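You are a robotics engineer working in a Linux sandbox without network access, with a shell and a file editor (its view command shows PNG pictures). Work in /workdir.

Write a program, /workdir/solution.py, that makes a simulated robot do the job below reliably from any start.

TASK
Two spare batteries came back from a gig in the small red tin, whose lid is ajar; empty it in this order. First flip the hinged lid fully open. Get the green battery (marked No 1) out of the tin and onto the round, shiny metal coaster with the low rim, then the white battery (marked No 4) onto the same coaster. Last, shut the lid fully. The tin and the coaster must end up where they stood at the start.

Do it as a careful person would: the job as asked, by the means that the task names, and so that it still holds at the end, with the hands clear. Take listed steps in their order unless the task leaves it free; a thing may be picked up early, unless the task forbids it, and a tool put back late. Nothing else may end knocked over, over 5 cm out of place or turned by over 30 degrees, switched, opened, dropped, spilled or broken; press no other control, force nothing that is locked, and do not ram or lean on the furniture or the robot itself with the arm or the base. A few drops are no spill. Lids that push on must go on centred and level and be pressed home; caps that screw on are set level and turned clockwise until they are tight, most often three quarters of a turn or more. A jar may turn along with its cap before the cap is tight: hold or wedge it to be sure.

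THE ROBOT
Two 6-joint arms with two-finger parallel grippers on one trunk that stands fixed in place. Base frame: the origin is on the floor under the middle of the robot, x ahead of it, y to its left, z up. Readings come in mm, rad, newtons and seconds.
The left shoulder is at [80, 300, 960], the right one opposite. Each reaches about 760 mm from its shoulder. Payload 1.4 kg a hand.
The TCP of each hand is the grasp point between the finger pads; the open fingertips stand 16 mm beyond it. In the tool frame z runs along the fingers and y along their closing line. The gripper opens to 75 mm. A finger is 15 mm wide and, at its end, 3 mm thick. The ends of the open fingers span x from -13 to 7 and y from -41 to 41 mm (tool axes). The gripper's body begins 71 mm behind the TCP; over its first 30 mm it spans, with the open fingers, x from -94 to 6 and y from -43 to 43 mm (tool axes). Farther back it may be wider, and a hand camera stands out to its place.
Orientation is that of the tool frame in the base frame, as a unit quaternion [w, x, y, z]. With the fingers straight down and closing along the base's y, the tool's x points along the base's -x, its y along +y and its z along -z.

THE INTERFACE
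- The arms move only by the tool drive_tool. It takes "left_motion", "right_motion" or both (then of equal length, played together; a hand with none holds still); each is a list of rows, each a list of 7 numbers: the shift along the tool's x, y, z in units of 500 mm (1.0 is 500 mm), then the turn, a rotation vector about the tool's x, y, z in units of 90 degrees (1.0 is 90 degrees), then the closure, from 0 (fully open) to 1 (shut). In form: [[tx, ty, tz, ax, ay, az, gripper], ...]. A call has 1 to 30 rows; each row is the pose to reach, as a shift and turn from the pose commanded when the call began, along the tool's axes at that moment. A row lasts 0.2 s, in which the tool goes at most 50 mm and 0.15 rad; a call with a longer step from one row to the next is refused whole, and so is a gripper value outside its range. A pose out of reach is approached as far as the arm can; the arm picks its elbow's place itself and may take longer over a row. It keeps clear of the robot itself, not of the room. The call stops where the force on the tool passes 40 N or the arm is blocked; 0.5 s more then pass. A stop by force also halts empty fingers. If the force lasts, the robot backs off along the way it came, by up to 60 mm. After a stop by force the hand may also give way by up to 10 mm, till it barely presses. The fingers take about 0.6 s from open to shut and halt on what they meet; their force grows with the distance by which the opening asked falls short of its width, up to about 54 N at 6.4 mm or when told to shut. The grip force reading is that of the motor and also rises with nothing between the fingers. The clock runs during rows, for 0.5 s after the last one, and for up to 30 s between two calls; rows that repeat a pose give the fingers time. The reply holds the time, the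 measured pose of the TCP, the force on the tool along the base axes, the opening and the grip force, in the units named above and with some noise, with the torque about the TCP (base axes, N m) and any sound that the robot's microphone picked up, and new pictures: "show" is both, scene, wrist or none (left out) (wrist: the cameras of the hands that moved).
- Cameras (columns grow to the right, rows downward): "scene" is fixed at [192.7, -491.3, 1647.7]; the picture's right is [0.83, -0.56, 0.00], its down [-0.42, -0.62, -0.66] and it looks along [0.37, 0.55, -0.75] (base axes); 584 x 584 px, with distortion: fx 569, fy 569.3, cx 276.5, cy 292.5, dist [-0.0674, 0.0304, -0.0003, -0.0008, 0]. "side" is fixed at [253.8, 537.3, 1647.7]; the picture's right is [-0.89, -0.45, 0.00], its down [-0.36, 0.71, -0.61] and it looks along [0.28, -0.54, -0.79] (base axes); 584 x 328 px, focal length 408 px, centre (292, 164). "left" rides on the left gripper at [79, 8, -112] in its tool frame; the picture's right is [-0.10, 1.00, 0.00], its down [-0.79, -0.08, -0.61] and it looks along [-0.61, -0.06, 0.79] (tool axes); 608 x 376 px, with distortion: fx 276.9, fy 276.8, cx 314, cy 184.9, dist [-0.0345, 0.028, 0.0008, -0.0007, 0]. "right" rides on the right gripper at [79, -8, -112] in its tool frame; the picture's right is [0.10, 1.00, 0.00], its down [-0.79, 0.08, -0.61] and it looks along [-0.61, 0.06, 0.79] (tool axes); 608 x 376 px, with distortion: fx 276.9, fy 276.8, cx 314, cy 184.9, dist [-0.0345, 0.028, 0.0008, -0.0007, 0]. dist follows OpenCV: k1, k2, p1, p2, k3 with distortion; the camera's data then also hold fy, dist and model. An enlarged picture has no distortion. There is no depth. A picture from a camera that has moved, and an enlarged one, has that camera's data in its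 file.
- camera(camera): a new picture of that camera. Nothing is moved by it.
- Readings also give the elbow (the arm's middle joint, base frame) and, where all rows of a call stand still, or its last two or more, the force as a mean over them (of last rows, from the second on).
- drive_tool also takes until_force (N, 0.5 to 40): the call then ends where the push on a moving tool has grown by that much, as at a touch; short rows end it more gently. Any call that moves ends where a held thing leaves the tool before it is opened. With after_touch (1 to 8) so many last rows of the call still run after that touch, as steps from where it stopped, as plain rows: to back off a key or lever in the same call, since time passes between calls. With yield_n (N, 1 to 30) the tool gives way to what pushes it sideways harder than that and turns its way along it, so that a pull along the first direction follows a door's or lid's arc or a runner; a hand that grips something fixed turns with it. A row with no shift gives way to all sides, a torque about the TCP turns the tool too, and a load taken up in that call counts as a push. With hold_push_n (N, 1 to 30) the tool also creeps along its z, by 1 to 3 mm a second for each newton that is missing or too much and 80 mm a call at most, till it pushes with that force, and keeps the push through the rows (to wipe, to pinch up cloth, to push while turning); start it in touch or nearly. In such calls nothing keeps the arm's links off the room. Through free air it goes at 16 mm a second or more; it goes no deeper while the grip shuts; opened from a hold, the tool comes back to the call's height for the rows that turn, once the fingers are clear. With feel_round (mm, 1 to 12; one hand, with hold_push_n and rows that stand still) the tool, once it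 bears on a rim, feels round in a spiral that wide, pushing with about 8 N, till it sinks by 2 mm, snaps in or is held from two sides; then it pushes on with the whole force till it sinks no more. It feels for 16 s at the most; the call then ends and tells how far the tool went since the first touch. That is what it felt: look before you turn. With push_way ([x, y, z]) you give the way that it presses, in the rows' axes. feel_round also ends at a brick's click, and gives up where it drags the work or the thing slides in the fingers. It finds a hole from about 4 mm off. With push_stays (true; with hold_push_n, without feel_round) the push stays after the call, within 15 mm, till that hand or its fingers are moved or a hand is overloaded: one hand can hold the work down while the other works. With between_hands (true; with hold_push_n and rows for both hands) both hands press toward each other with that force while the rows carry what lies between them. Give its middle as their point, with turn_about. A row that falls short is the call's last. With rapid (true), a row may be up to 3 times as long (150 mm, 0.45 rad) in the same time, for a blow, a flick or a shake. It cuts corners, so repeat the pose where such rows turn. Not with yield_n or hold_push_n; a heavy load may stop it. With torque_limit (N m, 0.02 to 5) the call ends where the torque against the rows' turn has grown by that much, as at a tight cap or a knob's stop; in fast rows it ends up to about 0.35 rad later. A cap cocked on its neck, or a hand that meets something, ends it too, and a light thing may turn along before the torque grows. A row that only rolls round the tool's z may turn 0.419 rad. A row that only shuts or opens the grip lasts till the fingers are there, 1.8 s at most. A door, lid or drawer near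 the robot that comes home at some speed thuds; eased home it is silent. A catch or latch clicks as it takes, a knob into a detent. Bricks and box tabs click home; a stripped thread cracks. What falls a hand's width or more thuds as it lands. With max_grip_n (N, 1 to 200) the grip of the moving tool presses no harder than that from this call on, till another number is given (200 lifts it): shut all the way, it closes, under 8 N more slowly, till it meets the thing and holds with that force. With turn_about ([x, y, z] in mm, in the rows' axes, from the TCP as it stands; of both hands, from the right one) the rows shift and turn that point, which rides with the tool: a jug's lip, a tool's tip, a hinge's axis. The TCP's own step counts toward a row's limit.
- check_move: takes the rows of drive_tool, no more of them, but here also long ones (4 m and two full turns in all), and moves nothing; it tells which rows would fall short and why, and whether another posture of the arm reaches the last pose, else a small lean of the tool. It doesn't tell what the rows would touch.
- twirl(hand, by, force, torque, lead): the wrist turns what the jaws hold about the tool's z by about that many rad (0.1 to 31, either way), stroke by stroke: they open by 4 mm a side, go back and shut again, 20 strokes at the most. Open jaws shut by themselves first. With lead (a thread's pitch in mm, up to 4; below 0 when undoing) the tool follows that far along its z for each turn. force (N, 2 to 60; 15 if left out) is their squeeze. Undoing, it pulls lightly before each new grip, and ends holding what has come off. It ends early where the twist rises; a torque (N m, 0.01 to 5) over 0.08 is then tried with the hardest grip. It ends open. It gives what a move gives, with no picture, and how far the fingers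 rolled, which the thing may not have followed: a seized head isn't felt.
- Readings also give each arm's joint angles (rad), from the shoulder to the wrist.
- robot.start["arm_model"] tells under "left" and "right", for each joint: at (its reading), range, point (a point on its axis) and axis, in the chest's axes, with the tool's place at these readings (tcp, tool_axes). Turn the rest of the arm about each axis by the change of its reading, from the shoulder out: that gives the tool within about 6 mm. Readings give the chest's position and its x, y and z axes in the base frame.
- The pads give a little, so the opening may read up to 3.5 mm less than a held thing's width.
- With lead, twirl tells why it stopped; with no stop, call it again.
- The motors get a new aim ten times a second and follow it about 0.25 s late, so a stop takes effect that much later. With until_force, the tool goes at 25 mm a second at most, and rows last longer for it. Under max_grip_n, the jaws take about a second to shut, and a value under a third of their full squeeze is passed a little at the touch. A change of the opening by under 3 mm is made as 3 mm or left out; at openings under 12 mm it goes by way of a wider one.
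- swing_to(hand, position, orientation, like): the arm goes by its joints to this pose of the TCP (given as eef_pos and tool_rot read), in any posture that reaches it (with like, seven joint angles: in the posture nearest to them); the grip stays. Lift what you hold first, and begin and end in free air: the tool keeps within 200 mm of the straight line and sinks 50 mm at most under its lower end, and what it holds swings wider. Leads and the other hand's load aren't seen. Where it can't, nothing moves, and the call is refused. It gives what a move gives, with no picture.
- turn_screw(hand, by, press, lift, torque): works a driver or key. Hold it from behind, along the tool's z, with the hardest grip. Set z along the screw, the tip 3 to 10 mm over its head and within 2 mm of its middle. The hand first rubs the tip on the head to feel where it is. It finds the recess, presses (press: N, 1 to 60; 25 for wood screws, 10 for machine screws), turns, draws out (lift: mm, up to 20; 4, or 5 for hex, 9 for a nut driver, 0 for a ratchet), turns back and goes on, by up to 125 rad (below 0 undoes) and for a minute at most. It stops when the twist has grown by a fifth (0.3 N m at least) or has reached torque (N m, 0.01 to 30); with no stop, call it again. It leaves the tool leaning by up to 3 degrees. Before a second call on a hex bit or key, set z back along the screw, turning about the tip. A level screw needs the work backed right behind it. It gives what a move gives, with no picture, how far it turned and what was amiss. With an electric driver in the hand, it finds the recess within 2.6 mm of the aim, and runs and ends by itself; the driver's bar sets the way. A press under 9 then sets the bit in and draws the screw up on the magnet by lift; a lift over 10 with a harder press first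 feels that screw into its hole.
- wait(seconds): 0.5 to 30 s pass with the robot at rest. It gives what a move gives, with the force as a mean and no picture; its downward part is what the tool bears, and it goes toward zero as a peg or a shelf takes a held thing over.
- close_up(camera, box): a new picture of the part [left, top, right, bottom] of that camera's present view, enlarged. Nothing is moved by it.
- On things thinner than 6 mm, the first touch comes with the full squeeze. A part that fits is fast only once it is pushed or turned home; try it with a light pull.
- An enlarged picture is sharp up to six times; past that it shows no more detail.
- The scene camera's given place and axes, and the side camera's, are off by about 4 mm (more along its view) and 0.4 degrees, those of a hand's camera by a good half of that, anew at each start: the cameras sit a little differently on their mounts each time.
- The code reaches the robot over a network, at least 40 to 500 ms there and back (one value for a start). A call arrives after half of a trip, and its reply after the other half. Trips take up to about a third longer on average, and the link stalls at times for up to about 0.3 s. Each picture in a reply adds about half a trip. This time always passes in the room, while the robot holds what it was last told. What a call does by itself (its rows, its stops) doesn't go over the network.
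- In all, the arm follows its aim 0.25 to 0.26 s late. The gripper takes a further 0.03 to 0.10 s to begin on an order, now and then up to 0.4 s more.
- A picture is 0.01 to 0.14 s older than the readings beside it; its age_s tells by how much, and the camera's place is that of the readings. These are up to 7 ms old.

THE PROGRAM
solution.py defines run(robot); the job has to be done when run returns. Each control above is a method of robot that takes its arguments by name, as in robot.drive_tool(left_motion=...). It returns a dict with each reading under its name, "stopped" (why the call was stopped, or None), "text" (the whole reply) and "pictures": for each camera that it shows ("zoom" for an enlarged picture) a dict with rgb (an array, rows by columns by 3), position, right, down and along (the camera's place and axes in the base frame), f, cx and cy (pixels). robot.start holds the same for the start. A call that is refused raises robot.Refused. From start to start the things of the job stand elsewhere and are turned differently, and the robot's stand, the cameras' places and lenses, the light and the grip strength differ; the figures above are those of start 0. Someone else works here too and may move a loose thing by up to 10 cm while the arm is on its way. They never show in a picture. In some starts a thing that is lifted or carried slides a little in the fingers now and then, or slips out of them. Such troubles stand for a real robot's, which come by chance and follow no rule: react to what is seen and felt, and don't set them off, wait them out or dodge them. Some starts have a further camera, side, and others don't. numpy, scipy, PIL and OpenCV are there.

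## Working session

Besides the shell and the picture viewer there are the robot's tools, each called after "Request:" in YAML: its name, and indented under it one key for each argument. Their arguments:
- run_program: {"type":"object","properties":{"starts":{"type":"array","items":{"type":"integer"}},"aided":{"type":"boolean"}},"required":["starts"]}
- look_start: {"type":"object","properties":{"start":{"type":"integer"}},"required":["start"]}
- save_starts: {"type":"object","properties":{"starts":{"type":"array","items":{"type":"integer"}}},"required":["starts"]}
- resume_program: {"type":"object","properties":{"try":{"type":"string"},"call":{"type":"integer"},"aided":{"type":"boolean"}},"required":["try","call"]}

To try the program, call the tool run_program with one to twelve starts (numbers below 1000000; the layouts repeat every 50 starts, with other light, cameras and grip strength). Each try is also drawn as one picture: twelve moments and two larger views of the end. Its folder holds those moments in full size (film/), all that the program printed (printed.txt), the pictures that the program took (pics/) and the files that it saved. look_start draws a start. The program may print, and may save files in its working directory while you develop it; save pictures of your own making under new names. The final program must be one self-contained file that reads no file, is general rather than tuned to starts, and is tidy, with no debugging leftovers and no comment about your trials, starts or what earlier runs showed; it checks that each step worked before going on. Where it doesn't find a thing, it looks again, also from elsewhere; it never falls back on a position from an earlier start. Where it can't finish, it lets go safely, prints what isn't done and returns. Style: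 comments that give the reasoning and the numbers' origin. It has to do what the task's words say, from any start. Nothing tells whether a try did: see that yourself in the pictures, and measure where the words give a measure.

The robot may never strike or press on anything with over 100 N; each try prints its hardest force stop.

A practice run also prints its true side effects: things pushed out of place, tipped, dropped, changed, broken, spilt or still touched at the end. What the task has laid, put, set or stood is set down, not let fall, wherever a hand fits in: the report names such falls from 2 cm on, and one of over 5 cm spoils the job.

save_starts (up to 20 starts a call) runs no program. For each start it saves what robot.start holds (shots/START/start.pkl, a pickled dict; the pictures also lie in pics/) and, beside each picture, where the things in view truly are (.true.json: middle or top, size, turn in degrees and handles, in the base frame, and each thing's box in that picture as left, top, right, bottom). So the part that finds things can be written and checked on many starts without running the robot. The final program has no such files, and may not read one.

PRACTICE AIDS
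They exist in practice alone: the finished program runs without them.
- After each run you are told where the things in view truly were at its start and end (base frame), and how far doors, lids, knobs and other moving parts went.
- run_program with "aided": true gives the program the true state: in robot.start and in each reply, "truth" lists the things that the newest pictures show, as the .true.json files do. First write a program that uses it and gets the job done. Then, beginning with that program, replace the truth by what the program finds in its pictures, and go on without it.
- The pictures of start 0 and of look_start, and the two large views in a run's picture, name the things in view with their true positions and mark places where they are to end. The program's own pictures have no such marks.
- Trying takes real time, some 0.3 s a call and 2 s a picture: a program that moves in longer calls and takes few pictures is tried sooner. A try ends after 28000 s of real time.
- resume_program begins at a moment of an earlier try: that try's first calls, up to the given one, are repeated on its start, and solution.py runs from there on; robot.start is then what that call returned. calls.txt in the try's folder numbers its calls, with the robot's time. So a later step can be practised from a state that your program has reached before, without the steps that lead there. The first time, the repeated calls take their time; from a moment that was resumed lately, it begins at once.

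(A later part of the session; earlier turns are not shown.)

```bash
cd /workdir/dev; cat p1.py
```

```text
"""Empty the pick tin: open its lid, lay both batteries on the coaster, shut the lid.

The arms' readings are off by up to 2 cm and 6 degrees, far more than the 6 mm between
the two batteries. So the program keeps one Kalman estimate of the things' places and of
the arms' errors, and corrects it with every picture by fitting the outlines of the tin
and the coaster, whose sizes are known. Every pose is picked from a grid of candidates by
reach and by clearance. Lengths are in mm and angles in rad unless stated otherwise.
"""
import contextlib
import copy
import itertools

import cv2
import numpy as np
from scipy.spatial.transform import Rotation

deg = np.radians
inv = np.linalg.inv
UP = np.array([0.0, 0.0, 1.0])


class Mishap(Exception):
    """Something did not go as planned; the step looks again and starts over."""


class Failed(Exception):
    """A step of the job could not be done."""


# ------------------------------------------------------------------------------ geometry
# All of these take single values or stacks of them.

def norm(v):
    return np.linalg.norm(v, axis=-1)


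def unit(v):
    return np.asarray(v) / (norm(v)[..., None] + 1e-12)


def turn(axis, angle):
    """Rotation about axis 0 (x), 1 (y) or 2 (z)."""
    i, j = (axis + 1) % 3, (axis + 2) % 3
    R = np.zeros(np.shape(angle) + (3, 3))
    R[..., axis, axis] = 1
    R[..., i, i] = R[..., j, j] = np.cos(angle)
    R[..., j, i], R[..., i, j] = np.sin(angle), -np.sin(angle)
    return R


def from_rotvec(v):
    return Rotation.from_rotvec(v).as_matrix()


def to_rotvec(R):
    return Rotation.from_matrix(R).as_rotvec()


def pose(R, p):
    T = np.zeros(np.broadcast_shapes(R.shape[:-2], np.shape(p)[:-1]) + (4, 4))
    T[..., :3, :3], T[..., :3, 3], T[..., 3, 3] = R, p, 1
    return T


def carry(T, points):
    """The points (n x 3) moved by the pose T."""
    return points @ np.swapaxes(T[..., :3, :3], -1, -2) + T[..., None, :3, 3]


def shifted(T, by):
    return pose(T[..., :3, :3], T[..., :3, 3] + by)


def nudge(six, about):
    """A small shift and turn about a point, as a pose."""
    R = from_rotvec(six[3:])
    return pose(R, six[:3] + about - R @ about)


def grid(*axes):
    """All combinations of the values, one array for each argument."""
    return [a.ravel() for a in np.meshgrid(*axes, indexing="ij")]


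def corners(low, high):
    return np.array(list(itertools.product(*zip(low, high))), float)


def attitude(heading, lean, roll=0.0):
    """Fingers down, leaned out toward a heading, then rolled about their own axis."""
    return turn(2, heading) @ turn(1, np.pi - lean) @ turn(2, roll)


# ---------------------------------------------------------------------------- the robot
# Link sizes and joint ranges as robot.start["arm_model"] gives them. The six joints are
# counted as: heading, shoulder, elbow, wrist pitch, wrist sideways, roll.

SIDE = {"left": 1.0, "right": -1.0}
UPPER_ARM, FOREARM, WRIST_LINK, SHOULDER_OUT = 264.0, 252.2, 74.1, 20.0
ELBOW_STRAIGHT = 0.24
WRIST_TO_TCP = np.array([44.0, 0.0, 166.2])
# 0.05 rad inside the ranges, and the elbow 0.2 rad (3 mm) short of straight, where it would flip.
JOINT_LOW = np.array([-1.5, -1.0, ELBOW_STRAIGHT + 0.2, -1.48, -1.48, -2.0])
JOINT_HIGH = np.array([1.5, 1.6, 3.0, 1.48, 1.48, 2.0])
LONGEST_SPAN = np.sqrt(UPPER_ARM**2 + FOREARM**2 + 2 * UPPER_ARM * FOREARM * np.cos(0.18))
FULL_WIDTH = 75.0


def arm_base(hand):
    return np.array([60.0, 300.0 * SIDE[hand], 960.0])


def forward(hand, q):
    heading, shoulder, elbow, pitch, sideways, roll = np.moveaxis(q, -1, 0)
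    fore, wrist = shoulder + elbow - ELBOW_STRAIGHT, shoulder + elbow + pitch
    links = ((UPPER_ARM, shoulder), (FOREARM, fore), (WRIST_LINK, wrist))
    out = SHOULDER_OUT + sum(length * np.sin(a) for length, a in links)
    up = sum(length * np.cos(a) for length, a in links)
    centre = np.stack([out * np.cos(heading), out * np.sin(heading), up], -1)
    R = turn(2, heading) @ turn(1, wrist) @ turn(0, -sideways) @ turn(2, roll)
    return pose(R, arm_base(hand) + centre + R @ WRIST_TO_TCP)


def joints(hand, T):
    """Joint angles for a tool pose. Beyond reach they fall short of it, with the elbow just past its limit."""
    R = T[..., :3, :3]
    x, y, z = np.moveaxis(T[..., :3, 3] - R @ WRIST_TO_TCP - arm_base(hand), -1, 0)
    heading = np.arctan2(y, x)
    S = turn(2, -heading) @ R
    wrist = np.arctan2(S[..., 0, 2], S[..., 2, 2]) % (2 * np.pi)
    sideways = np.arcsin(np.clip(S[..., 1, 2], -1, 1))
    roll = np.arctan2(S[..., 1, 0], S[..., 1, 1])
    out = np.hypot(x, y) - SHOULDER_OUT - WRIST_LINK * np.sin(wrist)
    up = z - WRIST_LINK * np.cos(wrist)
    span, slope = np.minimum(np.hypot(out, up), LONGEST_SPAN), np.arctan2(out, up)

    def angle_at(near, far):
        return np.arccos(np.clip((near**2 + span**2 - far**2) / (2 * near * span), -1, 1))

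    shoulder = slope - angle_at(UPPER_ARM, FOREARM)
    elbow = slope + angle_at(FOREARM, UPPER_ARM) - shoulder + ELBOW_STRAIGHT
    return np.stack([heading, shoulder, elbow, wrist - shoulder - elbow, sideways, roll], -1)


def camera_mount(hand):
    """A hand camera's nominal pose in the tool frame (columns: right, down, along)."""
    along = unit([-0.61, -0.0595 * SIDE[hand], 0.79])
    right = unit(np.cross(along, UP))
    return pose(np.stack([right, np.cross(along, right), along], 1), [79.4, 7.8 * SIDE[hand], -112.6])


# A finger's shape in the tool frame, measured in side and front pictures of the gripper:
# its edge toward the camera is straight, the other edge flares, and it thickens from 3 mm.
FINGER_Z = np.array([-64.0, -58, -50, -37, -27, -12, 3, 16])
FINGER_FLARE = np.array([-94.0, -94, -75, -52, -44, -32, -19, -7])
FINGER_THICK = np.array([21.0, 21, 21, 17, 13, 7.5, 5, 3])
FINGER_EDGE = 6.5
FINGERTIP = np.array([0.0, 0.0, 16.0])
NOSE = np.array([[FINGER_FLARE[-1], 0.0, 16.0]])     # the corner that leads when the shut fingers lean out
BODY = np.array([[-94.0, -43, -92], [8, 43, -62]])
# The wrist motors and the camera's cube as (centre, radius) balls.
BALLS = [(np.array([-44.0, 0, z]), 32.0) for z in (-115, -155, -195, -235)]
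CAMERA_BALL = 17.0
# The body and camera sit 60 to 150 mm behind the tips, where a degree or two of error
# shows, so they count as this much bigger than they are.
BULK_MARGIN = 4.0


def finger_slices(width):
    """Corners of the fingers' cross-sections: finger x slice x 4 x 3."""
    return np.array([[[(x, side * (width / 2 + y), z) for x in (flare, FINGER_EDGE) for y in (0, thick)]
                      for z, flare, thick in zip(FINGER_Z, FINGER_FLARE, FINGER_THICK)]
                     for side in (-1, 1)])


def hand_balls(hand):
    mount = camera_mount(hand)
    cube = mount[:3, 3] - 11 * mount[:3, 2]
    stalk = [(np.array([x, 0, -125.0]), 8.0) for x in (0, 20, 40, 60)]
    return BALLS + stalk + [(cube, CAMERA_BALL)]


def with_radius(points, radius):
    """Points as balls (x, y, z, radius)."""
    return np.column_stack([points, np.full(len(points), radius)])


def finger_outline(width):
    return with_radius(finger_slices(width).reshape(-1, 3), 0.0)


def bulk_outline(hand):
    """Balls that bound the hand behind its fingers, to test it against the desk."""
    balls = [(*centre, radius + BULK_MARGIN) for centre, radius in hand_balls(hand)]
    return np.vstack([with_radius(corners(*BODY), BULK_MARGIN), balls])


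def hand_distance(hand, width, points):
    """Distance of points (tool frame) from the hand; below zero inside it."""
    def solid(*faces):
        outside = np.sqrt(sum(np.maximum(f, 0)**2 for f in faces))
        return outside + np.minimum(np.maximum.reduce(faces), 0)

    x, y, z = np.moveaxis(points, -1, 0)
    gap = np.abs(y) - width / 2
    # 0.76 and 0.95 are the cosines of the flare's and the back's slopes.
    finger = solid(np.maximum(x - FINGER_EDGE, 0.76 * (np.interp(z, FINGER_Z, FINGER_FLARE) - x)),
                   np.maximum(-gap, 0.95 * (gap - np.interp(z, FINGER_Z, FINGER_THICK))),
                   np.maximum(z - FINGER_Z[-1], FINGER_Z[0] - z))
    bulk = solid(*(np.maximum(low - v, v - high) for v, low, high in zip((x, y, z), *BODY)))
    for (cx, cy, cz), radius in hand_balls(hand):
        bulk = np.minimum(bulk, np.sqrt((x - cx)**2 + (y - cy)**2 + (z - cz)**2) - radius)
    return np.minimum(finger, bulk - BULK_MARGIN)


# --------------------------------------------------------------------------- the things
# Sizes as fitted to close-ups from many sides. The tin's frame: origin under its middle,
# x along the hinge, y toward the hinge. The lid's frame: the same when shut, but with its
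# origin on the hinge.

TIN_BOX = np.array([[-45.0, -30, 0], [45, 30, 19.4]])
TIN_FLOOR = 2.0
HINGE = np.array([0.0, 32, 21])
LID_BOXES = np.array([[[-47.4, -64.3, -0.6], [47.4, 0.5, 0.7]],      # plate
                      [[-47.4, -64.3, -7.1], [47.4, -63.3, 0.7]],    # front skirt
                      [[-11.6, -68.8, -1.0], [11.6, -63.3, 0.5]]])   # thumb tab
LID_AJAR, LID_OPEN = deg(30), deg(114)    # the hinge's stop is at 115 degrees
# What lies on the coaster rests level with its rim, which therefore stops nothing from rolling off.
COASTER_RADIUS, COASTER_TOP = 43.0, 8.0
CELL_RADIUS, CELL_HALF = 7.0, 25.0        # an AA battery
DESK_HEIGHT = 933.0                       # only the first guess: the estimate refines it


def lid_frame(angle):
    return pose(turn(0, -np.asarray(angle)), HINGE)


def circle(radius, z, count):
    a = np.arange(count) * 2 * np.pi / count
    return np.stack([radius * np.cos(a), radius * np.sin(a), np.full(count, z)], 1)


def box_edges(box, step):
    """Points along a box's twelve edges, and each one's edge direction."""
    points, directions = [], []
    for axis, size in enumerate(box[1] - box[0]):
        count = int(size / step)
        for others, k in itertools.product(itertools.product((0, 1), repeat=2), range(count)):
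            points.append(box[0] + np.insert(np.array(others, float), axis, (k + 0.5) / count) * (box[1] - box[0]))
            directions.append(np.eye(3)[axis])
    return np.array(points), np.array(directions)


class Battery:
    """A battery's middle and axis, in the base frame or (when held) in the tool frame."""

    def __init__(self, centre, axis):
        self.centre, self.axis = centre, axis

    def moved(self, T):
        return Battery(T[:3, :3] @ self.centre + T[:3, 3], T[:3, :3] @ self.axis)

    def frame(self):
        """For a battery that lies flat: x along it, z up."""
        return pose(turn(2, np.arctan2(self.axis[1], self.axis[0])), self.centre)

    def balls(self):
        # Balls out to 4 mm from the ends cover the square shoulders well enough.
        along = np.linspace(4 - CELL_HALF, CELL_HALF - 4, 11)[:, None]
        return with_radius(self.centre + along * self.axis, CELL_RADIUS)

    def hull(self):
        side = unit(np.cross(self.axis, [0.1, 0.1, 1]))
        axes = np.array([side, np.cross(self.axis, side), self.axis])
        return self.centre + np.vstack([circle(CELL_RADIUS, end, 8) for end in (-CELL_HALF, CELL_HALF)]) @ axes

    def distance(self, points):
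        along = np.clip((points - self.centre) @ self.axis, 4 - CELL_HALF, CELL_HALF - 4)
        return norm(points - self.centre - along[..., None] * self.axis) - CELL_RADIUS


# ------------------------------------------------------------------------- the estimate
# One state vector: for each arm six joint offsets and a shift and turn of its base; for
# each fixed camera a shift and turn; the tin's x, y, yaw and lid angle; the coaster's x, y;
# the desk's height.

ERRORS = {"left": np.arange(0, 12), "right": np.arange(12, 24),
          "scene": np.arange(24, 30), "side": np.arange(30, 36)}
TIN, YAW, LID, COASTER, DESK = np.arange(36, 38), 38, 39, np.arange(40, 42), 42
# Spreads as found by comparing readings with pictures; the wrist joints err most.
ARM_SPREAD = np.r_[deg([0.5, 0.5, 0.7, 2.5, 1.5, 2.0]), [4.0] * 3, deg([0.4] * 3)]
CAMERA_SPREAD = np.r_[[4.0] * 3, deg([0.4] * 3)]
# Backlash and flexing, which change from one posture to the next.
ARM_DRIFT = np.r_[deg([0.15, 0.1, 0.1, 0.2, 0.2, 0.2]), [0.5] * 3, [0.0] * 3]


def tin_frame(x):
    return pose(turn(2, x[YAW]), np.r_[x[TIN], x[DESK]])


def coaster_centre(x):
    return np.r_[x[COASTER], x[DESK]]


def frame_of(x, place):
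    """The frame that whatever lies in the tin, on the coaster or on the mat moves along with."""
    if place == "tin":
        return tin_frame(x)
    return pose(np.eye(3), coaster_centre(x) if place == "coaster" else x[DESK] * UP)


def in_tin(x, points):
    return (np.abs((points[..., :2] - x[TIN]) @ turn(2, x[YAW])[:2, :2]) < TIN_BOX[1, :2]).all(-1)


def on_coaster(x, points, margin=0.0):
    return norm(points[..., :2] - x[COASTER]) < COASTER_RADIUS + margin


def place_of(x, point):
    return "tin" if in_tin(x, point) else "coaster" if on_coaster(x, point) else "mat"


def floor_under(x, points, margin=0.0):
    return x[DESK] + TIN_FLOOR * in_tin(x, points) + COASTER_TOP * on_coaster(x, points, margin)


def true_pose(x, hand, q):
    """Where the tool really is when the joints read q."""
    error = x[ERRORS[hand]]
    return nudge(error[6:], arm_base(hand)) @ forward(hand, q + error[:6])


def linearised(function, x, active):
    """A function's value at the state x, and its slopes along the active parts of the state."""
    value = function(x)
    J = np.zeros((len(value), len(x)))
    for i in active:
        J[:, i] = (function(x + 1e-5 * (np.arange(len(x)) == i)) - value) / 1e-5
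    return value, J


class Estimate:
    """The state x with its covariance P. Methods return a new estimate."""

    def __init__(self, x, P):
        self.x, self.P = x, P

    @staticmethod
    def initial():
        spread = np.r_[ARM_SPREAD, ARM_SPREAD, CAMERA_SPREAD, CAMERA_SPREAD, 100, 100, 1, 1, 100, 100, 8]
        return Estimate(np.zeros(len(spread)), np.diag(spread**2)).with_values([LID, DESK], [LID_AJAR, DESK_HEIGHT])

    def loosened(self, index, spread):
        P = self.P.copy()
        P[index, index] += np.square(spread)
        return Estimate(self.x, P)

    def with_values(self, index, values):
        x = self.x.copy()
        x[index] = values
        return Estimate(x, self.P)

    def surprise(self, later):
        """By how many standard deviations, all told, a later estimate differs from this one."""
        change = later.x - self.x
        return np.sqrt(change @ np.linalg.solve(self.P, change))

    def updated(self, misfit, around, active, noise, weight=1.0, cutoff=np.inf):
        """Kalman update that drives misfit(x) to zero, linearised at the state `around`.

        Misfits beyond the cutoff lose weight (Cauchy), so stray edges do little harm.
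        """
        r, J = linearised(misfit, around, active)
        x, prior = around, inv(self.P)
        for k in range(6):
            w = weight / noise**2 / (1 + ((r + J @ (x - around)) * (2 + k) / cutoff)**2)
            P = inv(prior + J.T @ (J * w[:, None]))
            x = self.x - P @ J.T @ (w * (r + J @ (self.x - around)))
        return Estimate(x, (P + P.T) / 2)
```

```bash
cd /workdir/dev; cat p4.py
```

```text
# ------------------------------------------------------------------------------ one arm

# How far friction keeps each moving joint behind its command, as fitted to the readings.
PLAY = deg([0.17, 0.75, 0.4, 0.2, 0.4, 0.25])
# mm a row: in free air, with a battery, near things, and where a jolt would set a battery rolling.
FAST, CARRYING, SLOW, GENTLE = 30.0, 15.0, 5.0, 2.0
LIGHT_GRIP, FIRM_GRIP = 10, 30              # N; a battery weighs 0.25 N and its can is steel


class Arm:
    """Moves one arm through joint readings, keeping track of the pose it was told to take."""

    def __init__(self, robot, hand):
        self.robot, self.hand = robot, hand
        self.mount = camera_mount(hand)
        self.closure, self.held = 0.0, None
        self.raised = self.calibrated = False
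        self.read(robot.start)
        self.command = self.reading
        # Parked over the place where it starts, which is known to be free, and 130 mm above the desk.
        place = self.reading[:3, 3]
        self.home = joints(hand, pose(attitude(bearing(hand, place), deg(25)), [place[0] + 30, place[1], 1060]))

    def read(self, reply):
        R = Rotation.from_quat(np.roll(reply[self.hand + "_tool_rot"], -1)).as_matrix()
        self.reading = pose(R, np.array(reply[self.hand + "_eef_pos"]))
        self.q, self.width = joints(self.hand, self.reading), reply[self.hand + "_width"]

    def play(self, commands, **options):
        """Run one row for each commanded pose. Returns why the arm stopped early, if it did."""
        for first in range(0, len(commands), 25):       # 25 rows stay under half a turn
            part = np.array(commands[first:first + 25])
            steps = inv(self.command) @ part
            rows = np.column_stack([steps[:, :3, 3] / 500, to_rotvec(steps[:, :3, :3]) / (np.pi / 2),
                                    np.full(len(part), self.closure)])
            reply = self.robot.drive_tool(**{self.hand + "_motion": rows.tolist()}, **options)
            self.read(reply)
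            self.command = self.reading if reply["stopped"] else part[-1]      # a stop resets it
            if reply["stopped"]:
                return reply["stopped"]
        return None

    def anchor(self):
        """Rows only ever shift the last command; an absolute move makes it known exactly."""
        quaternion = np.roll(Rotation.from_matrix(self.command[:3, :3]).as_quat(), 1)
        self.read(self.robot.swing_to(hand=self.hand, position=self.command[:3, 3].tolist(),
                                      orientation=quaternion.tolist()))

    def follow(self, via, step):
        """Go through the via points, leading each joint by as much as friction holds it back."""
        told = joints(self.hand, self.command)
        lead = np.clip(told - self.q, -deg(1.5), deg(1.5))
        path, last = [told], self.q
        for q in fill_in(self.hand, [self.q, *via], step):
            # A joint at rest keeps the lead that was measured; one that moves takes up its play.
            lead = lead + np.minimum(np.abs(q - last) / PLAY, 1) * (np.sign(q - last) * PLAY - lead)
            # Asked for more than the joints can do, the arm would lose track of its command.
            path.append(np.clip(q + lead, JOINT_LOW - 0.04, JOINT_HIGH + 0.04))
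            last = q
        path = [told, *fill_in(self.hand, path, 1.4 * step)]
        # Ease into the end, so that the arm has come to rest when it is read.
        ending = [path[-1] + rest * (path[-2] - path[-1]) for rest in (0.4, 0.1, 0, 0)]
        stopped = self.play(forward(self.hand, np.array(path[1:-1] + ending)))
        if stopped:
            raise Mishap(f"the {self.hand} arm {stopped}")

    def miss(self, q):
        """What is still lacking from the tool's place to that of the readings q."""
        return forward(self.hand, q)[:3, 3] - self.reading[:3, 3]

    def settle(self, q, height_tolerance):
        """Correct to 1.2 mm sideways. The shoulder sticks and slips, so height can't be had as exactly."""
        for _ in range(3):
            if norm(self.miss(q) / [1.2, 1.2, height_tolerance]) > 1:
                self.follow([q], SLOW)

    def sink_to(self, q):
        """Come down on a pose. Aiming 4 mm deeper makes sure of the touch and presses with about 2 N."""
        self.follow([lifted(self.hand, q, -4.0)], SLOW)
        if self.miss(q)[2] < -8:        # on top of a battery or a wall it would stay 12 mm or more too high
            raise Mishap(f"the {self.hand} hand came down on something")

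    def holds_battery(self):
        """The pads give by up to 3.5 mm."""
        return self.closure == 1 and 2 * CELL_RADIUS - 4 < self.width < 2 * CELL_RADIUS + 1.5

    def set_opening(self, width, **options):
        self.closure = 1 - width / FULL_WIDTH
        self.play([self.command] * 2, **options)

    def let_go(self):
        """Free the battery with as little of a jolt as can be."""
        self.play([self.reading])               # once it no longer presses, friction keeps the arm where it is
        self.set_opening(0.0, max_grip_n=1)     # out of a hard squeeze the jaws spring open and kick the hand up
        self.set_opening(RELEASE_WIDTH)
        if self.width < RELEASE_WIDTH - 2:
            self.set_opening(RELEASE_WIDTH + 2, max_grip_n=LIGHT_GRIP)
        self.robot.wait(seconds=1.0)            # for the battery to come to rest between the fingers

    def rise_to_home(self):
        """The hands may start below the desk's edge, so straight up comes first."""
        start = self.command
        heights = np.arange(0, 1000 - start[2, 3], 20.0)
        self.play([shifted(start, height * UP) for height in heights])
        self.raised = True
        self.follow([self.home], FAST)
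        self.anchor()
```

```bash
cd /workdir/dev; head -c 29000 p5.py
```

```text
# ------------------------------------------------------------------------------ the job

THINGS = {"tin": (TIN, tin_candidates), "coaster": (COASTER, coaster_candidates)}
ATTEMPTS = 12                               # for each step; a relay and its check alone take three


class Job:
    def __init__(self, robot):
        self.robot = robot
        self.arms = {hand: Arm(robot, hand) for hand in SIDE}
        self.active = self.arms["left"]         # the arm that moved last
        self.fixed_cameras = [camera for camera in ("scene", "side") if camera in robot.start["pictures"]]
        self.estimate = Estimate.initial()
        self.batteries = {}                     # where each colour was last seen or laid
        self.lid_guesses = [LID_AJAR]
        self.eye, self.shunned = None, []       # where the last look was taken from, and those that didn't help
        self.load = None                        # the colour in hand, its grip, and the grip for the coaster

    @property
    def x(self):
        return self.estimate.x

    def obstacles(self):
        return obstacles(self.x, self.batteries.values())

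    def others(self, colour):
        return [battery for other, battery in self.batteries.items() if other != colour]

    def middle(self, thing):
        return np.r_[self.x[TIN], self.x[DESK] + 25] if thing == "tin" else coaster_centre(self.x) + COASTER_TOP * UP

    # ---- moving

    def take_over(self, arm):
        """Only one arm is over the desk at a time. On its first call it rises and checks its camera."""
        if arm is not self.active:
            self.park(self.active)
        self.active = arm
        if not arm.raised:
            views = [self.view(arm.hand, self.robot.start["pictures"][arm.hand])]
            arm.rise_to_home()
            arm.mount = calibrate_mount(arm.hand, views + [self.picture(arm.hand)])

    def travel(self, arm, q, room=15.0):
        via = plan_route(self.x, arm.hand, arm.q, q, max(arm.width, 0), self.obstacles(), arm.held, room)
        arm.follow(via[1:], CARRYING if arm.held else FAST)

    def park(self, arm):
        if arm.raised and norm(arm.miss(arm.home)) > 25:
            self.travel(arm, arm.home, 25.0)

    def home_in(self, arm, place, relative, rise=0.0):
        """Take the hand to `rise` mm over a pose given in a place's frame, and correct it by sight.

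        Returns the joint readings for the pose itself.
        """
        def goal():
            return joints_for(self.x, arm.hand, frame_of(self.x, place) @ relative)

        self.travel(arm, lifted(arm.hand, goal(), rise), 12.0 if arm.held else 15.0)
        for _ in range(3):
            # From this low the coaster's rim is a thin ellipse, half of it hidden: less of it has to fit.
            if place in THINGS and not self.confirm(place, arm.hand, 0.55 if place == "tin" else 0.45):
                raise Mishap(f"the {place} is not where it was")
            q = lifted(arm.hand, goal(), rise)
            off = norm(arm.miss(q)[:2])
            arm.settle(q, 8.0 if rise else 3.0)
            if off < 2.5:
                break
        return goal()

    # ---- looking

    def view(self, camera, picture):
        if camera in self.fixed_cameras:
            given = pose(np.stack([picture[axis] for axis in ("right", "down", "along")], 1), picture["position"])
            return View(camera, picture, lambda x: nudge(x[ERRORS[camera]], given[:3, 3]) @ given)
        arm = self.arms[camera]
        q, mount = arm.q, arm.mount
        view = View(camera, picture, lambda x: true_pose(x, camera, q) @ mount)
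        parts = [*finger_slices(arm.width).reshape(2, -1, 3), corners(*BODY)] + ([arm.held.hull()] if arm.held else [])
        return view.without(carry(inv(mount), part) for part in parts)

    def picture(self, camera):
        return self.view(camera, self.robot.camera(camera=camera)["pictures"][camera])

    def close_up(self, camera, point, radius):
        """An enlarged picture of what lies within the radius of a point."""
        whole = self.view(camera, self.robot.start["pictures"][camera])      # only for its geometry
        size = np.array(whole.free.shape[::-1])
        half = size * np.clip(radius * whole.scale(self.x, point) / size[1], 1 / 12, 1 / 2)
        centre = np.clip(whole.project(self.x, point[None])[0], half, size - half)
        box = [int(edge) for edge in (*(centre - half), *(centre + half))]
        return self.view(camera, self.robot.close_up(camera=camera, box=box)["pictures"]["zoom"])

    def fit(self, thing, view, prior, any_yaw=False):
        if view.camera in SIDE:
            prior = prior.loosened(ERRORS[view.camera], ARM_DRIFT)
        if thing == "coaster":
            hulls = [carry(inv(view.place(self.x)), battery.hull()) for battery in self.batteries.values()]
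            fitted, quality = fit_coaster(view.without(hulls), prior)
        else:
            yaws = prior.x[YAW] + deg(np.arange(0, 360, 15) if any_yaw else [0])
            fitted, quality = fit_tin(view, prior, yaws, self.lid_guesses)
        return fitted, quality, prior.surprise(fitted)

    def adopt(self, fitted):
        """Take over a new estimate; the batteries go along with what they lie on."""
        for colour, battery in self.batteries.items():
            place = place_of(self.x, battery.centre)
            self.batteries[colour] = battery.moved(frame_of(fitted.x, place) @ inv(frame_of(self.x, place)))
        self.estimate = fitted

    def confirm(self, thing, camera, least=0.7):
        """Refine the estimate with a close-up and return it. None if the thing is not where it was."""
        view = self.close_up(camera, self.middle(thing), 75)
        fitted, quality, surprise = self.fit(thing, view, self.estimate)
        if quality < least or surprise > 6:
            return None
        self.adopt(fitted)
        if thing == "tin":
            self.lid_guesses = [self.x[LID]]
        return view

    def overviews(self):
        """Sets of pictures to search in: first those to be had without moving, then the hands' from over the desk."""
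        yield map(self.picture, self.fixed_cameras + [self.active.hand] * self.active.raised)
        for ahead, hand in itertools.product((540, 660), SIDE):
            self.go_look(self.arms[hand], np.array([ahead, 60 * SIDE[hand], self.x[DESK]]), 110)
            yield [self.picture(hand)]

    def search(self, thing):
        """Find a thing with no regard to where it was."""
        index, candidates = THINGS[thing]
        unknown = self.estimate.loosened(index, [100, 100])
        if thing == "tin":
            unknown = unknown.loosened([YAW, LID], [1, 1])
        for views in self.overviews():
            best = None, 0.72                   # other round things fit the coaster's rim by up to 0.7
            for view, place in ((view, place) for view in views for _, place in candidates(view, self.x)):
                close = self.close_up(view.camera, np.r_[place, self.x[DESK] + 15], 90)
                fit = self.fit(thing, close, unknown.with_values(index, place), any_yaw=True)
                best = max(best, fit, key=lambda fit: fit[1])
                if best[1] > 0.9:
                    break
            if best[0]:
                return self.adopt(best[0])
        raise Mishap(f"the {thing} was not found")

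    def go_look(self, arm, target, room):
        self.take_over(arm)
        cost, T = plan_look(self.x, arm.hand, arm.q, target, self.obstacles(), room, self.shunned)
        if np.isfinite(cost):
            if not arm.held:
                arm.closure = 0.0
            self.travel(arm, joints_for(self.x, arm.hand, T), room)
            self.eye = (T @ arm.mount)[:3, 3]

    def inspect(self, thing, arm):
        """Measure a thing with a hand's camera and return the picture. If it isn't there, search for it."""
        if not arm.calibrated and thing == "coaster":
            self.inspect("tin", arm)            # its outline tells far more than a circle does
        # Till the arm's error is known, the hand may be 25 mm from where it seems to be.
        self.go_look(arm, self.middle(thing), 20 if arm.calibrated else 45)
        view = self.confirm(thing, arm.hand)
        if not view:
            self.search(thing)
            raise Mishap(f"the {thing} was not seen where it was expected")
        arm.calibrated = True
        return view

    def spot(self, colour, view, places, around, radius):
        """Whether the picture shows the battery lying at one of these places. If so, it is noted there."""
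        known = self.batteries.get(colour)
        battery, score = find_battery(view, self.x, colour, around, radius, known.axis if known else None)
        if not battery or place_of(self.x, battery.centre) not in places:
            return False
        # Finding it where it was left takes less proof than finding it elsewhere.
        if score < LEAST_SCORE[colour] - (0.14 if known and norm(battery.centre - known.centre) < 8 else 0):
            return False
        self.batteries[colour] = battery
        return True

    def last_place(self, colour):
        return place_of(self.x, self.batteries[colour].centre) if colour in self.batteries else "tin"

    def examine(self, thing, arm, wanted=None):
        """Measure the tin or the coaster and the batteries that lie there. Returns their colours."""
        view = self.inspect(thing, arm)
        colours = [colour for colour in PAINT if colour == wanted or self.last_place(colour) == thing]
        return [colour for colour in colours if self.spot(colour, view, [thing], self.middle(thing), 35)]

    def spot_on_mat(self, colour, arm, around):
        self.go_look(arm, around, 30)
        for thing in THINGS:                    # whichever is in sight tells where the camera is
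            self.confirm(thing, arm.hand)
        return self.spot(colour, self.close_up(arm.hand, around, 80), ["mat"], around, 55)

    def locate(self, colour, arm):
        """Measure a battery: where it should be, else wherever it has got to."""
        expected = self.last_place(colour)
        if expected == "mat" and self.spot_on_mat(colour, arm, self.batteries[colour].centre):
            return
        for thing in sorted(THINGS, key=lambda thing: thing != expected):
            if colour in self.examine(thing, arm, colour):
                return
        between = np.r_[(self.x[TIN] + self.x[COASTER]) / 2, self.x[DESK]]
        for view in itertools.chain.from_iterable(self.overviews()):
            if view.camera in self.fixed_cameras:
                view = self.close_up(view.camera, between, 220)
            # On the coaster it needn't be measured closely, and its glare may well have hidden it from the hand.
            if self.spot(colour, view, ["mat", "coaster"], between, 220):
                if self.last_place(colour) == "coaster" or self.spot_on_mat(colour, arm, self.batteries[colour].centre):
                    return
        raise Mishap(f"the {colour} battery was not found")

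    def survey(self):
        for thing in THINGS:
            self.search(thing)
            for camera in self.fixed_cameras:
                self.confirm(thing, camera)
        return True

    # ---- the lid

    def swing_lid(self, goal):
        """True once the lid is seen within 2 degrees of the goal angle; otherwise it gets a push toward it."""
        arm = self.active
        if abs(self.x[LID] - goal) > deg(2):
            arm = self.arms[min(SIDE, key=lambda hand: plan_stroke(self.x, hand, self.batteries.values(), goal)[0])]
        self.inspect("tin", arm)
        if abs(self.x[LID] - goal) < deg(2):
            return True
        cost, path = plan_stroke(self.x, arm.hand, self.batteries.values(), goal)
        if not np.isfinite(cost):
            raise Mishap("there is no way to push the lid")
        path, opening = inv(tin_frame(self.x)) @ path, goal > self.x[LID]
        arm.set_opening(0.0, max_grip_n=LIGHT_GRIP)
        self.home_in(arm, "tin", path[0])
        path, outward = tin_frame(self.x) @ path, (tin_frame(self.x) @ lid_frame(goal))[:3, 2]
        via = joints_for(self.x, arm.hand, path)
        # Unseen, the fingertip is good to about 3 mm: opening stops 5 mm short, shutting presses 3 mm further.
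        end = joints_for(self.x, arm.hand, shifted(path[-5], (-5 if opening else -3) * outward))
        self.lid_guesses = np.linspace(self.x[LID], goal, 5)
        self.estimate = self.estimate.loosened([*TIN, YAW, LID], [3, 3, deg(3), 1])
        arm.follow(via[1:4], SLOW)
        arm.settle(via[3], 3.0)
        arm.follow(via[4:-5], SLOW)
        arm.follow([end], GENTLE)
        self.estimate = self.estimate.with_values(LID, goal)
        if opening:
            self.ease_lid(arm, goal, outward)
        arm.follow(via[-4:] + arm.q - via[-5], SLOW)
        return False

    def ease_lid(self, arm, goal, outward):
        """The last degrees go by sight: at the stop under 1 N, too little to feel, tips the tin, and the batteries roll."""
        for _ in range(6):
            if not self.confirm("tin", arm.hand, 0.55) or self.x[LID] > goal - deg(0.7):
                return
            # The tip is 44 mm or more from the hinge, so this push can't be too long.
            T = shifted(true_pose(self.x, arm.hand, arm.q), 38 * (goal - self.x[LID]) * outward)
            self.estimate = self.estimate.loosened([*TIN, LID], [0.5, 0.5, deg(5)])
            arm.follow([joints_for(self.x, arm.hand, T)], SLOW)

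    # ---- the batteries

    def move_battery(self, colour):
        """True once the battery is seen lying on the coaster; otherwise it is brought one leg nearer."""
        if self.load:
            self.examine("coaster", self.active)        # laying it down went wrong
        else:
            self.locate(colour, self.active)
            battery = self.batteries[colour]
            if on_coaster(self.x, battery.centre, -10.0):       # nearer to the edge it may tip or roll off
                return True
            if in_tin(self.x, battery.centre) and self.x[LID] < LID_OPEN - deg(10):
                self.swing_lid(LID_OPEN)
                return False
            grip, taker = plan_carry(self.x, battery, self.others(colour))
            if not grip:
                if on_coaster(self.x, battery.centre):
                    return True
                raise Mishap(f"the {colour} battery or the coaster is out of reach")
            # The hand that does it has to see both ends of the way itself.
            self.examine("coaster", self.arms[grip.hand])
            self.locate(colour, self.arms[grip.hand])
            self.pick(colour, grip, taker)
        self.lay()
        return False

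    def pick(self, colour, grip, taker):
        arm, battery = self.arms[grip.hand], self.batteries[colour]
        cost, T, width = plan_pick(self.x, grip, battery, self.others(colour))
        if not np.isfinite(cost):
            raise Mishap(f"there is no way to take the {colour} battery")
        place = place_of(self.x, battery.centre)
        self.take_over(arm)
        arm.set_opening(width)
        q = self.home_in(arm, place, inv(frame_of(self.x, place)) @ T, HOVER)
        arm.sink_to(q)
        arm.set_opening(0.0, max_grip_n=FIRM_GRIP)
        self.jog(place)
        if not arm.holds_battery():
            closed_to = arm.width
            arm.set_opening(width)
            raise Mishap(f"the fingers closed to {closed_to:.0f} mm instead of on the {colour} battery")
        cap_ahead = np.sign(grip.battery.moved(T).axis @ battery.axis)
        arm.held, self.load = Battery(grip.battery.centre, cap_ahead * grip.battery.axis), (colour, grip, taker)
        del self.batteries[colour]
        arm.follow([lifted(arm.hand, q, HOVER)], SLOW)

    def lay(self, giving_up=False):
        """Lay the battery in hand on the coaster or, where its grip doesn't suit that, on the mat."""
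        colour, grip, taker = self.load
        arm, others, T = self.arms[grip.hand], self.others(colour), None
        if grip is taker and not giving_up:
            _, T = plan_release(self.x, grip, *coaster_spots(self.x, grip, others), others)
        if T is None:
            _, T = plan_release(self.x, grip, *relay_spots(self.x, taker, others), others)
        if T is None:
            raise Mishap(f"there is no way to lay the {colour} battery down")
        place = place_of(self.x, arm.held.moved(T).centre)
        self.take_over(arm)
        q = self.home_in(arm, place, inv(frame_of(self.x, place)) @ T, HOVER)
        if not arm.holds_battery():
            raise Mishap(f"the {colour} battery slipped out of the fingers")
        arm.sink_to(q)
        arm.let_go()
        T = true_pose(self.x, arm.hand, q)
        self.batteries[colour] = arm.held.moved(T)
        arm.held = self.load = None
        if place == "coaster" and overhang(self.x, grip.battery.moved(T).frame()) > SLIGHT_OVERHANG:
            q = self.push_in(colour, grip, q)
        self.jog(place)
        arm.follow([lifted(arm.hand, q, HOVER)], SLOW)

    def push_in(self, colour, grip, q):
        """Slide the battery just let go in over the coaster's edge, by its end.

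        It doesn't roll that way, and the shut fingers need hardly reach further than they did in
        holding it. Takes and returns the joint readings that the arm is to be at.
        """
        arm = self.arms[grip.hand]
        T = true_pose(self.x, arm.hand, q)
        laid = grip.battery.moved(T).frame()
        way, push = laid[:3, 0], min(overhang(self.x, laid) + 5, grip.overlap + 4)
        end = np.r_[(laid[:3, 3] - CELL_HALF * way)[:2], self.middle("coaster")[2] + CELL_RADIUS]
        # No higher than the end's middle, or the fingers may ride up on it and tip the battery.
        touching = shifted(T, np.minimum(end - carry(T, NOSE)[0], [np.inf, np.inf, 0]))
        behind, pushed, clear = (joints_for(self.x, arm.hand, shifted(touching, by * way)) for by in (-6, push, push - 8))
        arm.set_opening(BACKING_WIDTH)
        arm.follow([joints_for(self.x, arm.hand, shifted(T, -(grip.overlap + 7) * way))], GENTLE)
        arm.set_opening(0.0, max_grip_n=LIGHT_GRIP)
        arm.settle(behind, 3.0)
        self.batteries[colour] = self.batteries[colour].moved(pose(np.eye(3), push * way))
        arm.follow([pushed], GENTLE)
        arm.follow([clear], GENTLE)
        return clear

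    def jog(self, place):
        """The tin and the coaster are light: fingers at work on them shift them by a mm or two."""
        if place == "tin":
            self.estimate = self.estimate.loosened([*TIN, YAW], [2, 2, deg(2)])
        elif place == "coaster":
            self.estimate = self.estimate.loosened(COASTER, [2, 2])

    # ---- when things go wrong

    def back_off(self):
        for arm in self.arms.values():
            if arm.held and not arm.holds_battery():
                arm.held = self.load = None
        arm = self.active
        if arm.raised and true_pose(self.x, arm.hand, arm.q)[2, 3] < self.x[DESK] + 60:
            arm.follow([lifted(arm.hand, arm.q, 25.0)], SLOW)

    def repeat(self, step):
        """Run a step, which looks before it acts, till it sees that it is done."""
        for _ in range(ATTEMPTS):
            try:
                if step():
                    return
            except Mishap as mishap:
                print("Trying again:", mishap)
                self.shunned += [self.eye] * (self.eye is not None)
                with contextlib.suppress(Mishap):
                    self.back_off()
        raise Failed("it went wrong too often")

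    def leave(self):
        """True once nothing is in a hand and the hands are clear of the desk."""
        if self.load:
            self.lay(giving_up=True)
        self.park(self.active)
        return True


def run(robot):
    job = Job(robot)

    def both_on_coaster():
        return job.move_battery("green") and job.move_battery("white")

    steps = [("find the tin and the coaster", job.survey),
             ("open the lid", lambda: job.swing_lid(LID_OPEN)),
             ("lay the green battery on the coaster", lambda: job.move_battery("green")),
             ("lay the white battery on the coaster", both_on_coaster),
             ("shut the lid", lambda: job.swing_lid(0.0)),
             ("see that both batteries still lie on the coaster", both_on_coaster)]
    try:
        while steps:
            job.repeat(steps[0][1])
            print("Done:", steps.pop(0)[0])
    except (Failed, robot.Refused) as reason:
        print(f"Stopped, as {reason}. Not done:", "; ".join(name for name, _ in steps))
    try:
        job.repeat(job.leave)
    except (Failed, robot.Refused) as reason:
        print(f"Not done: taking the hands clear, as {reason}.")
```

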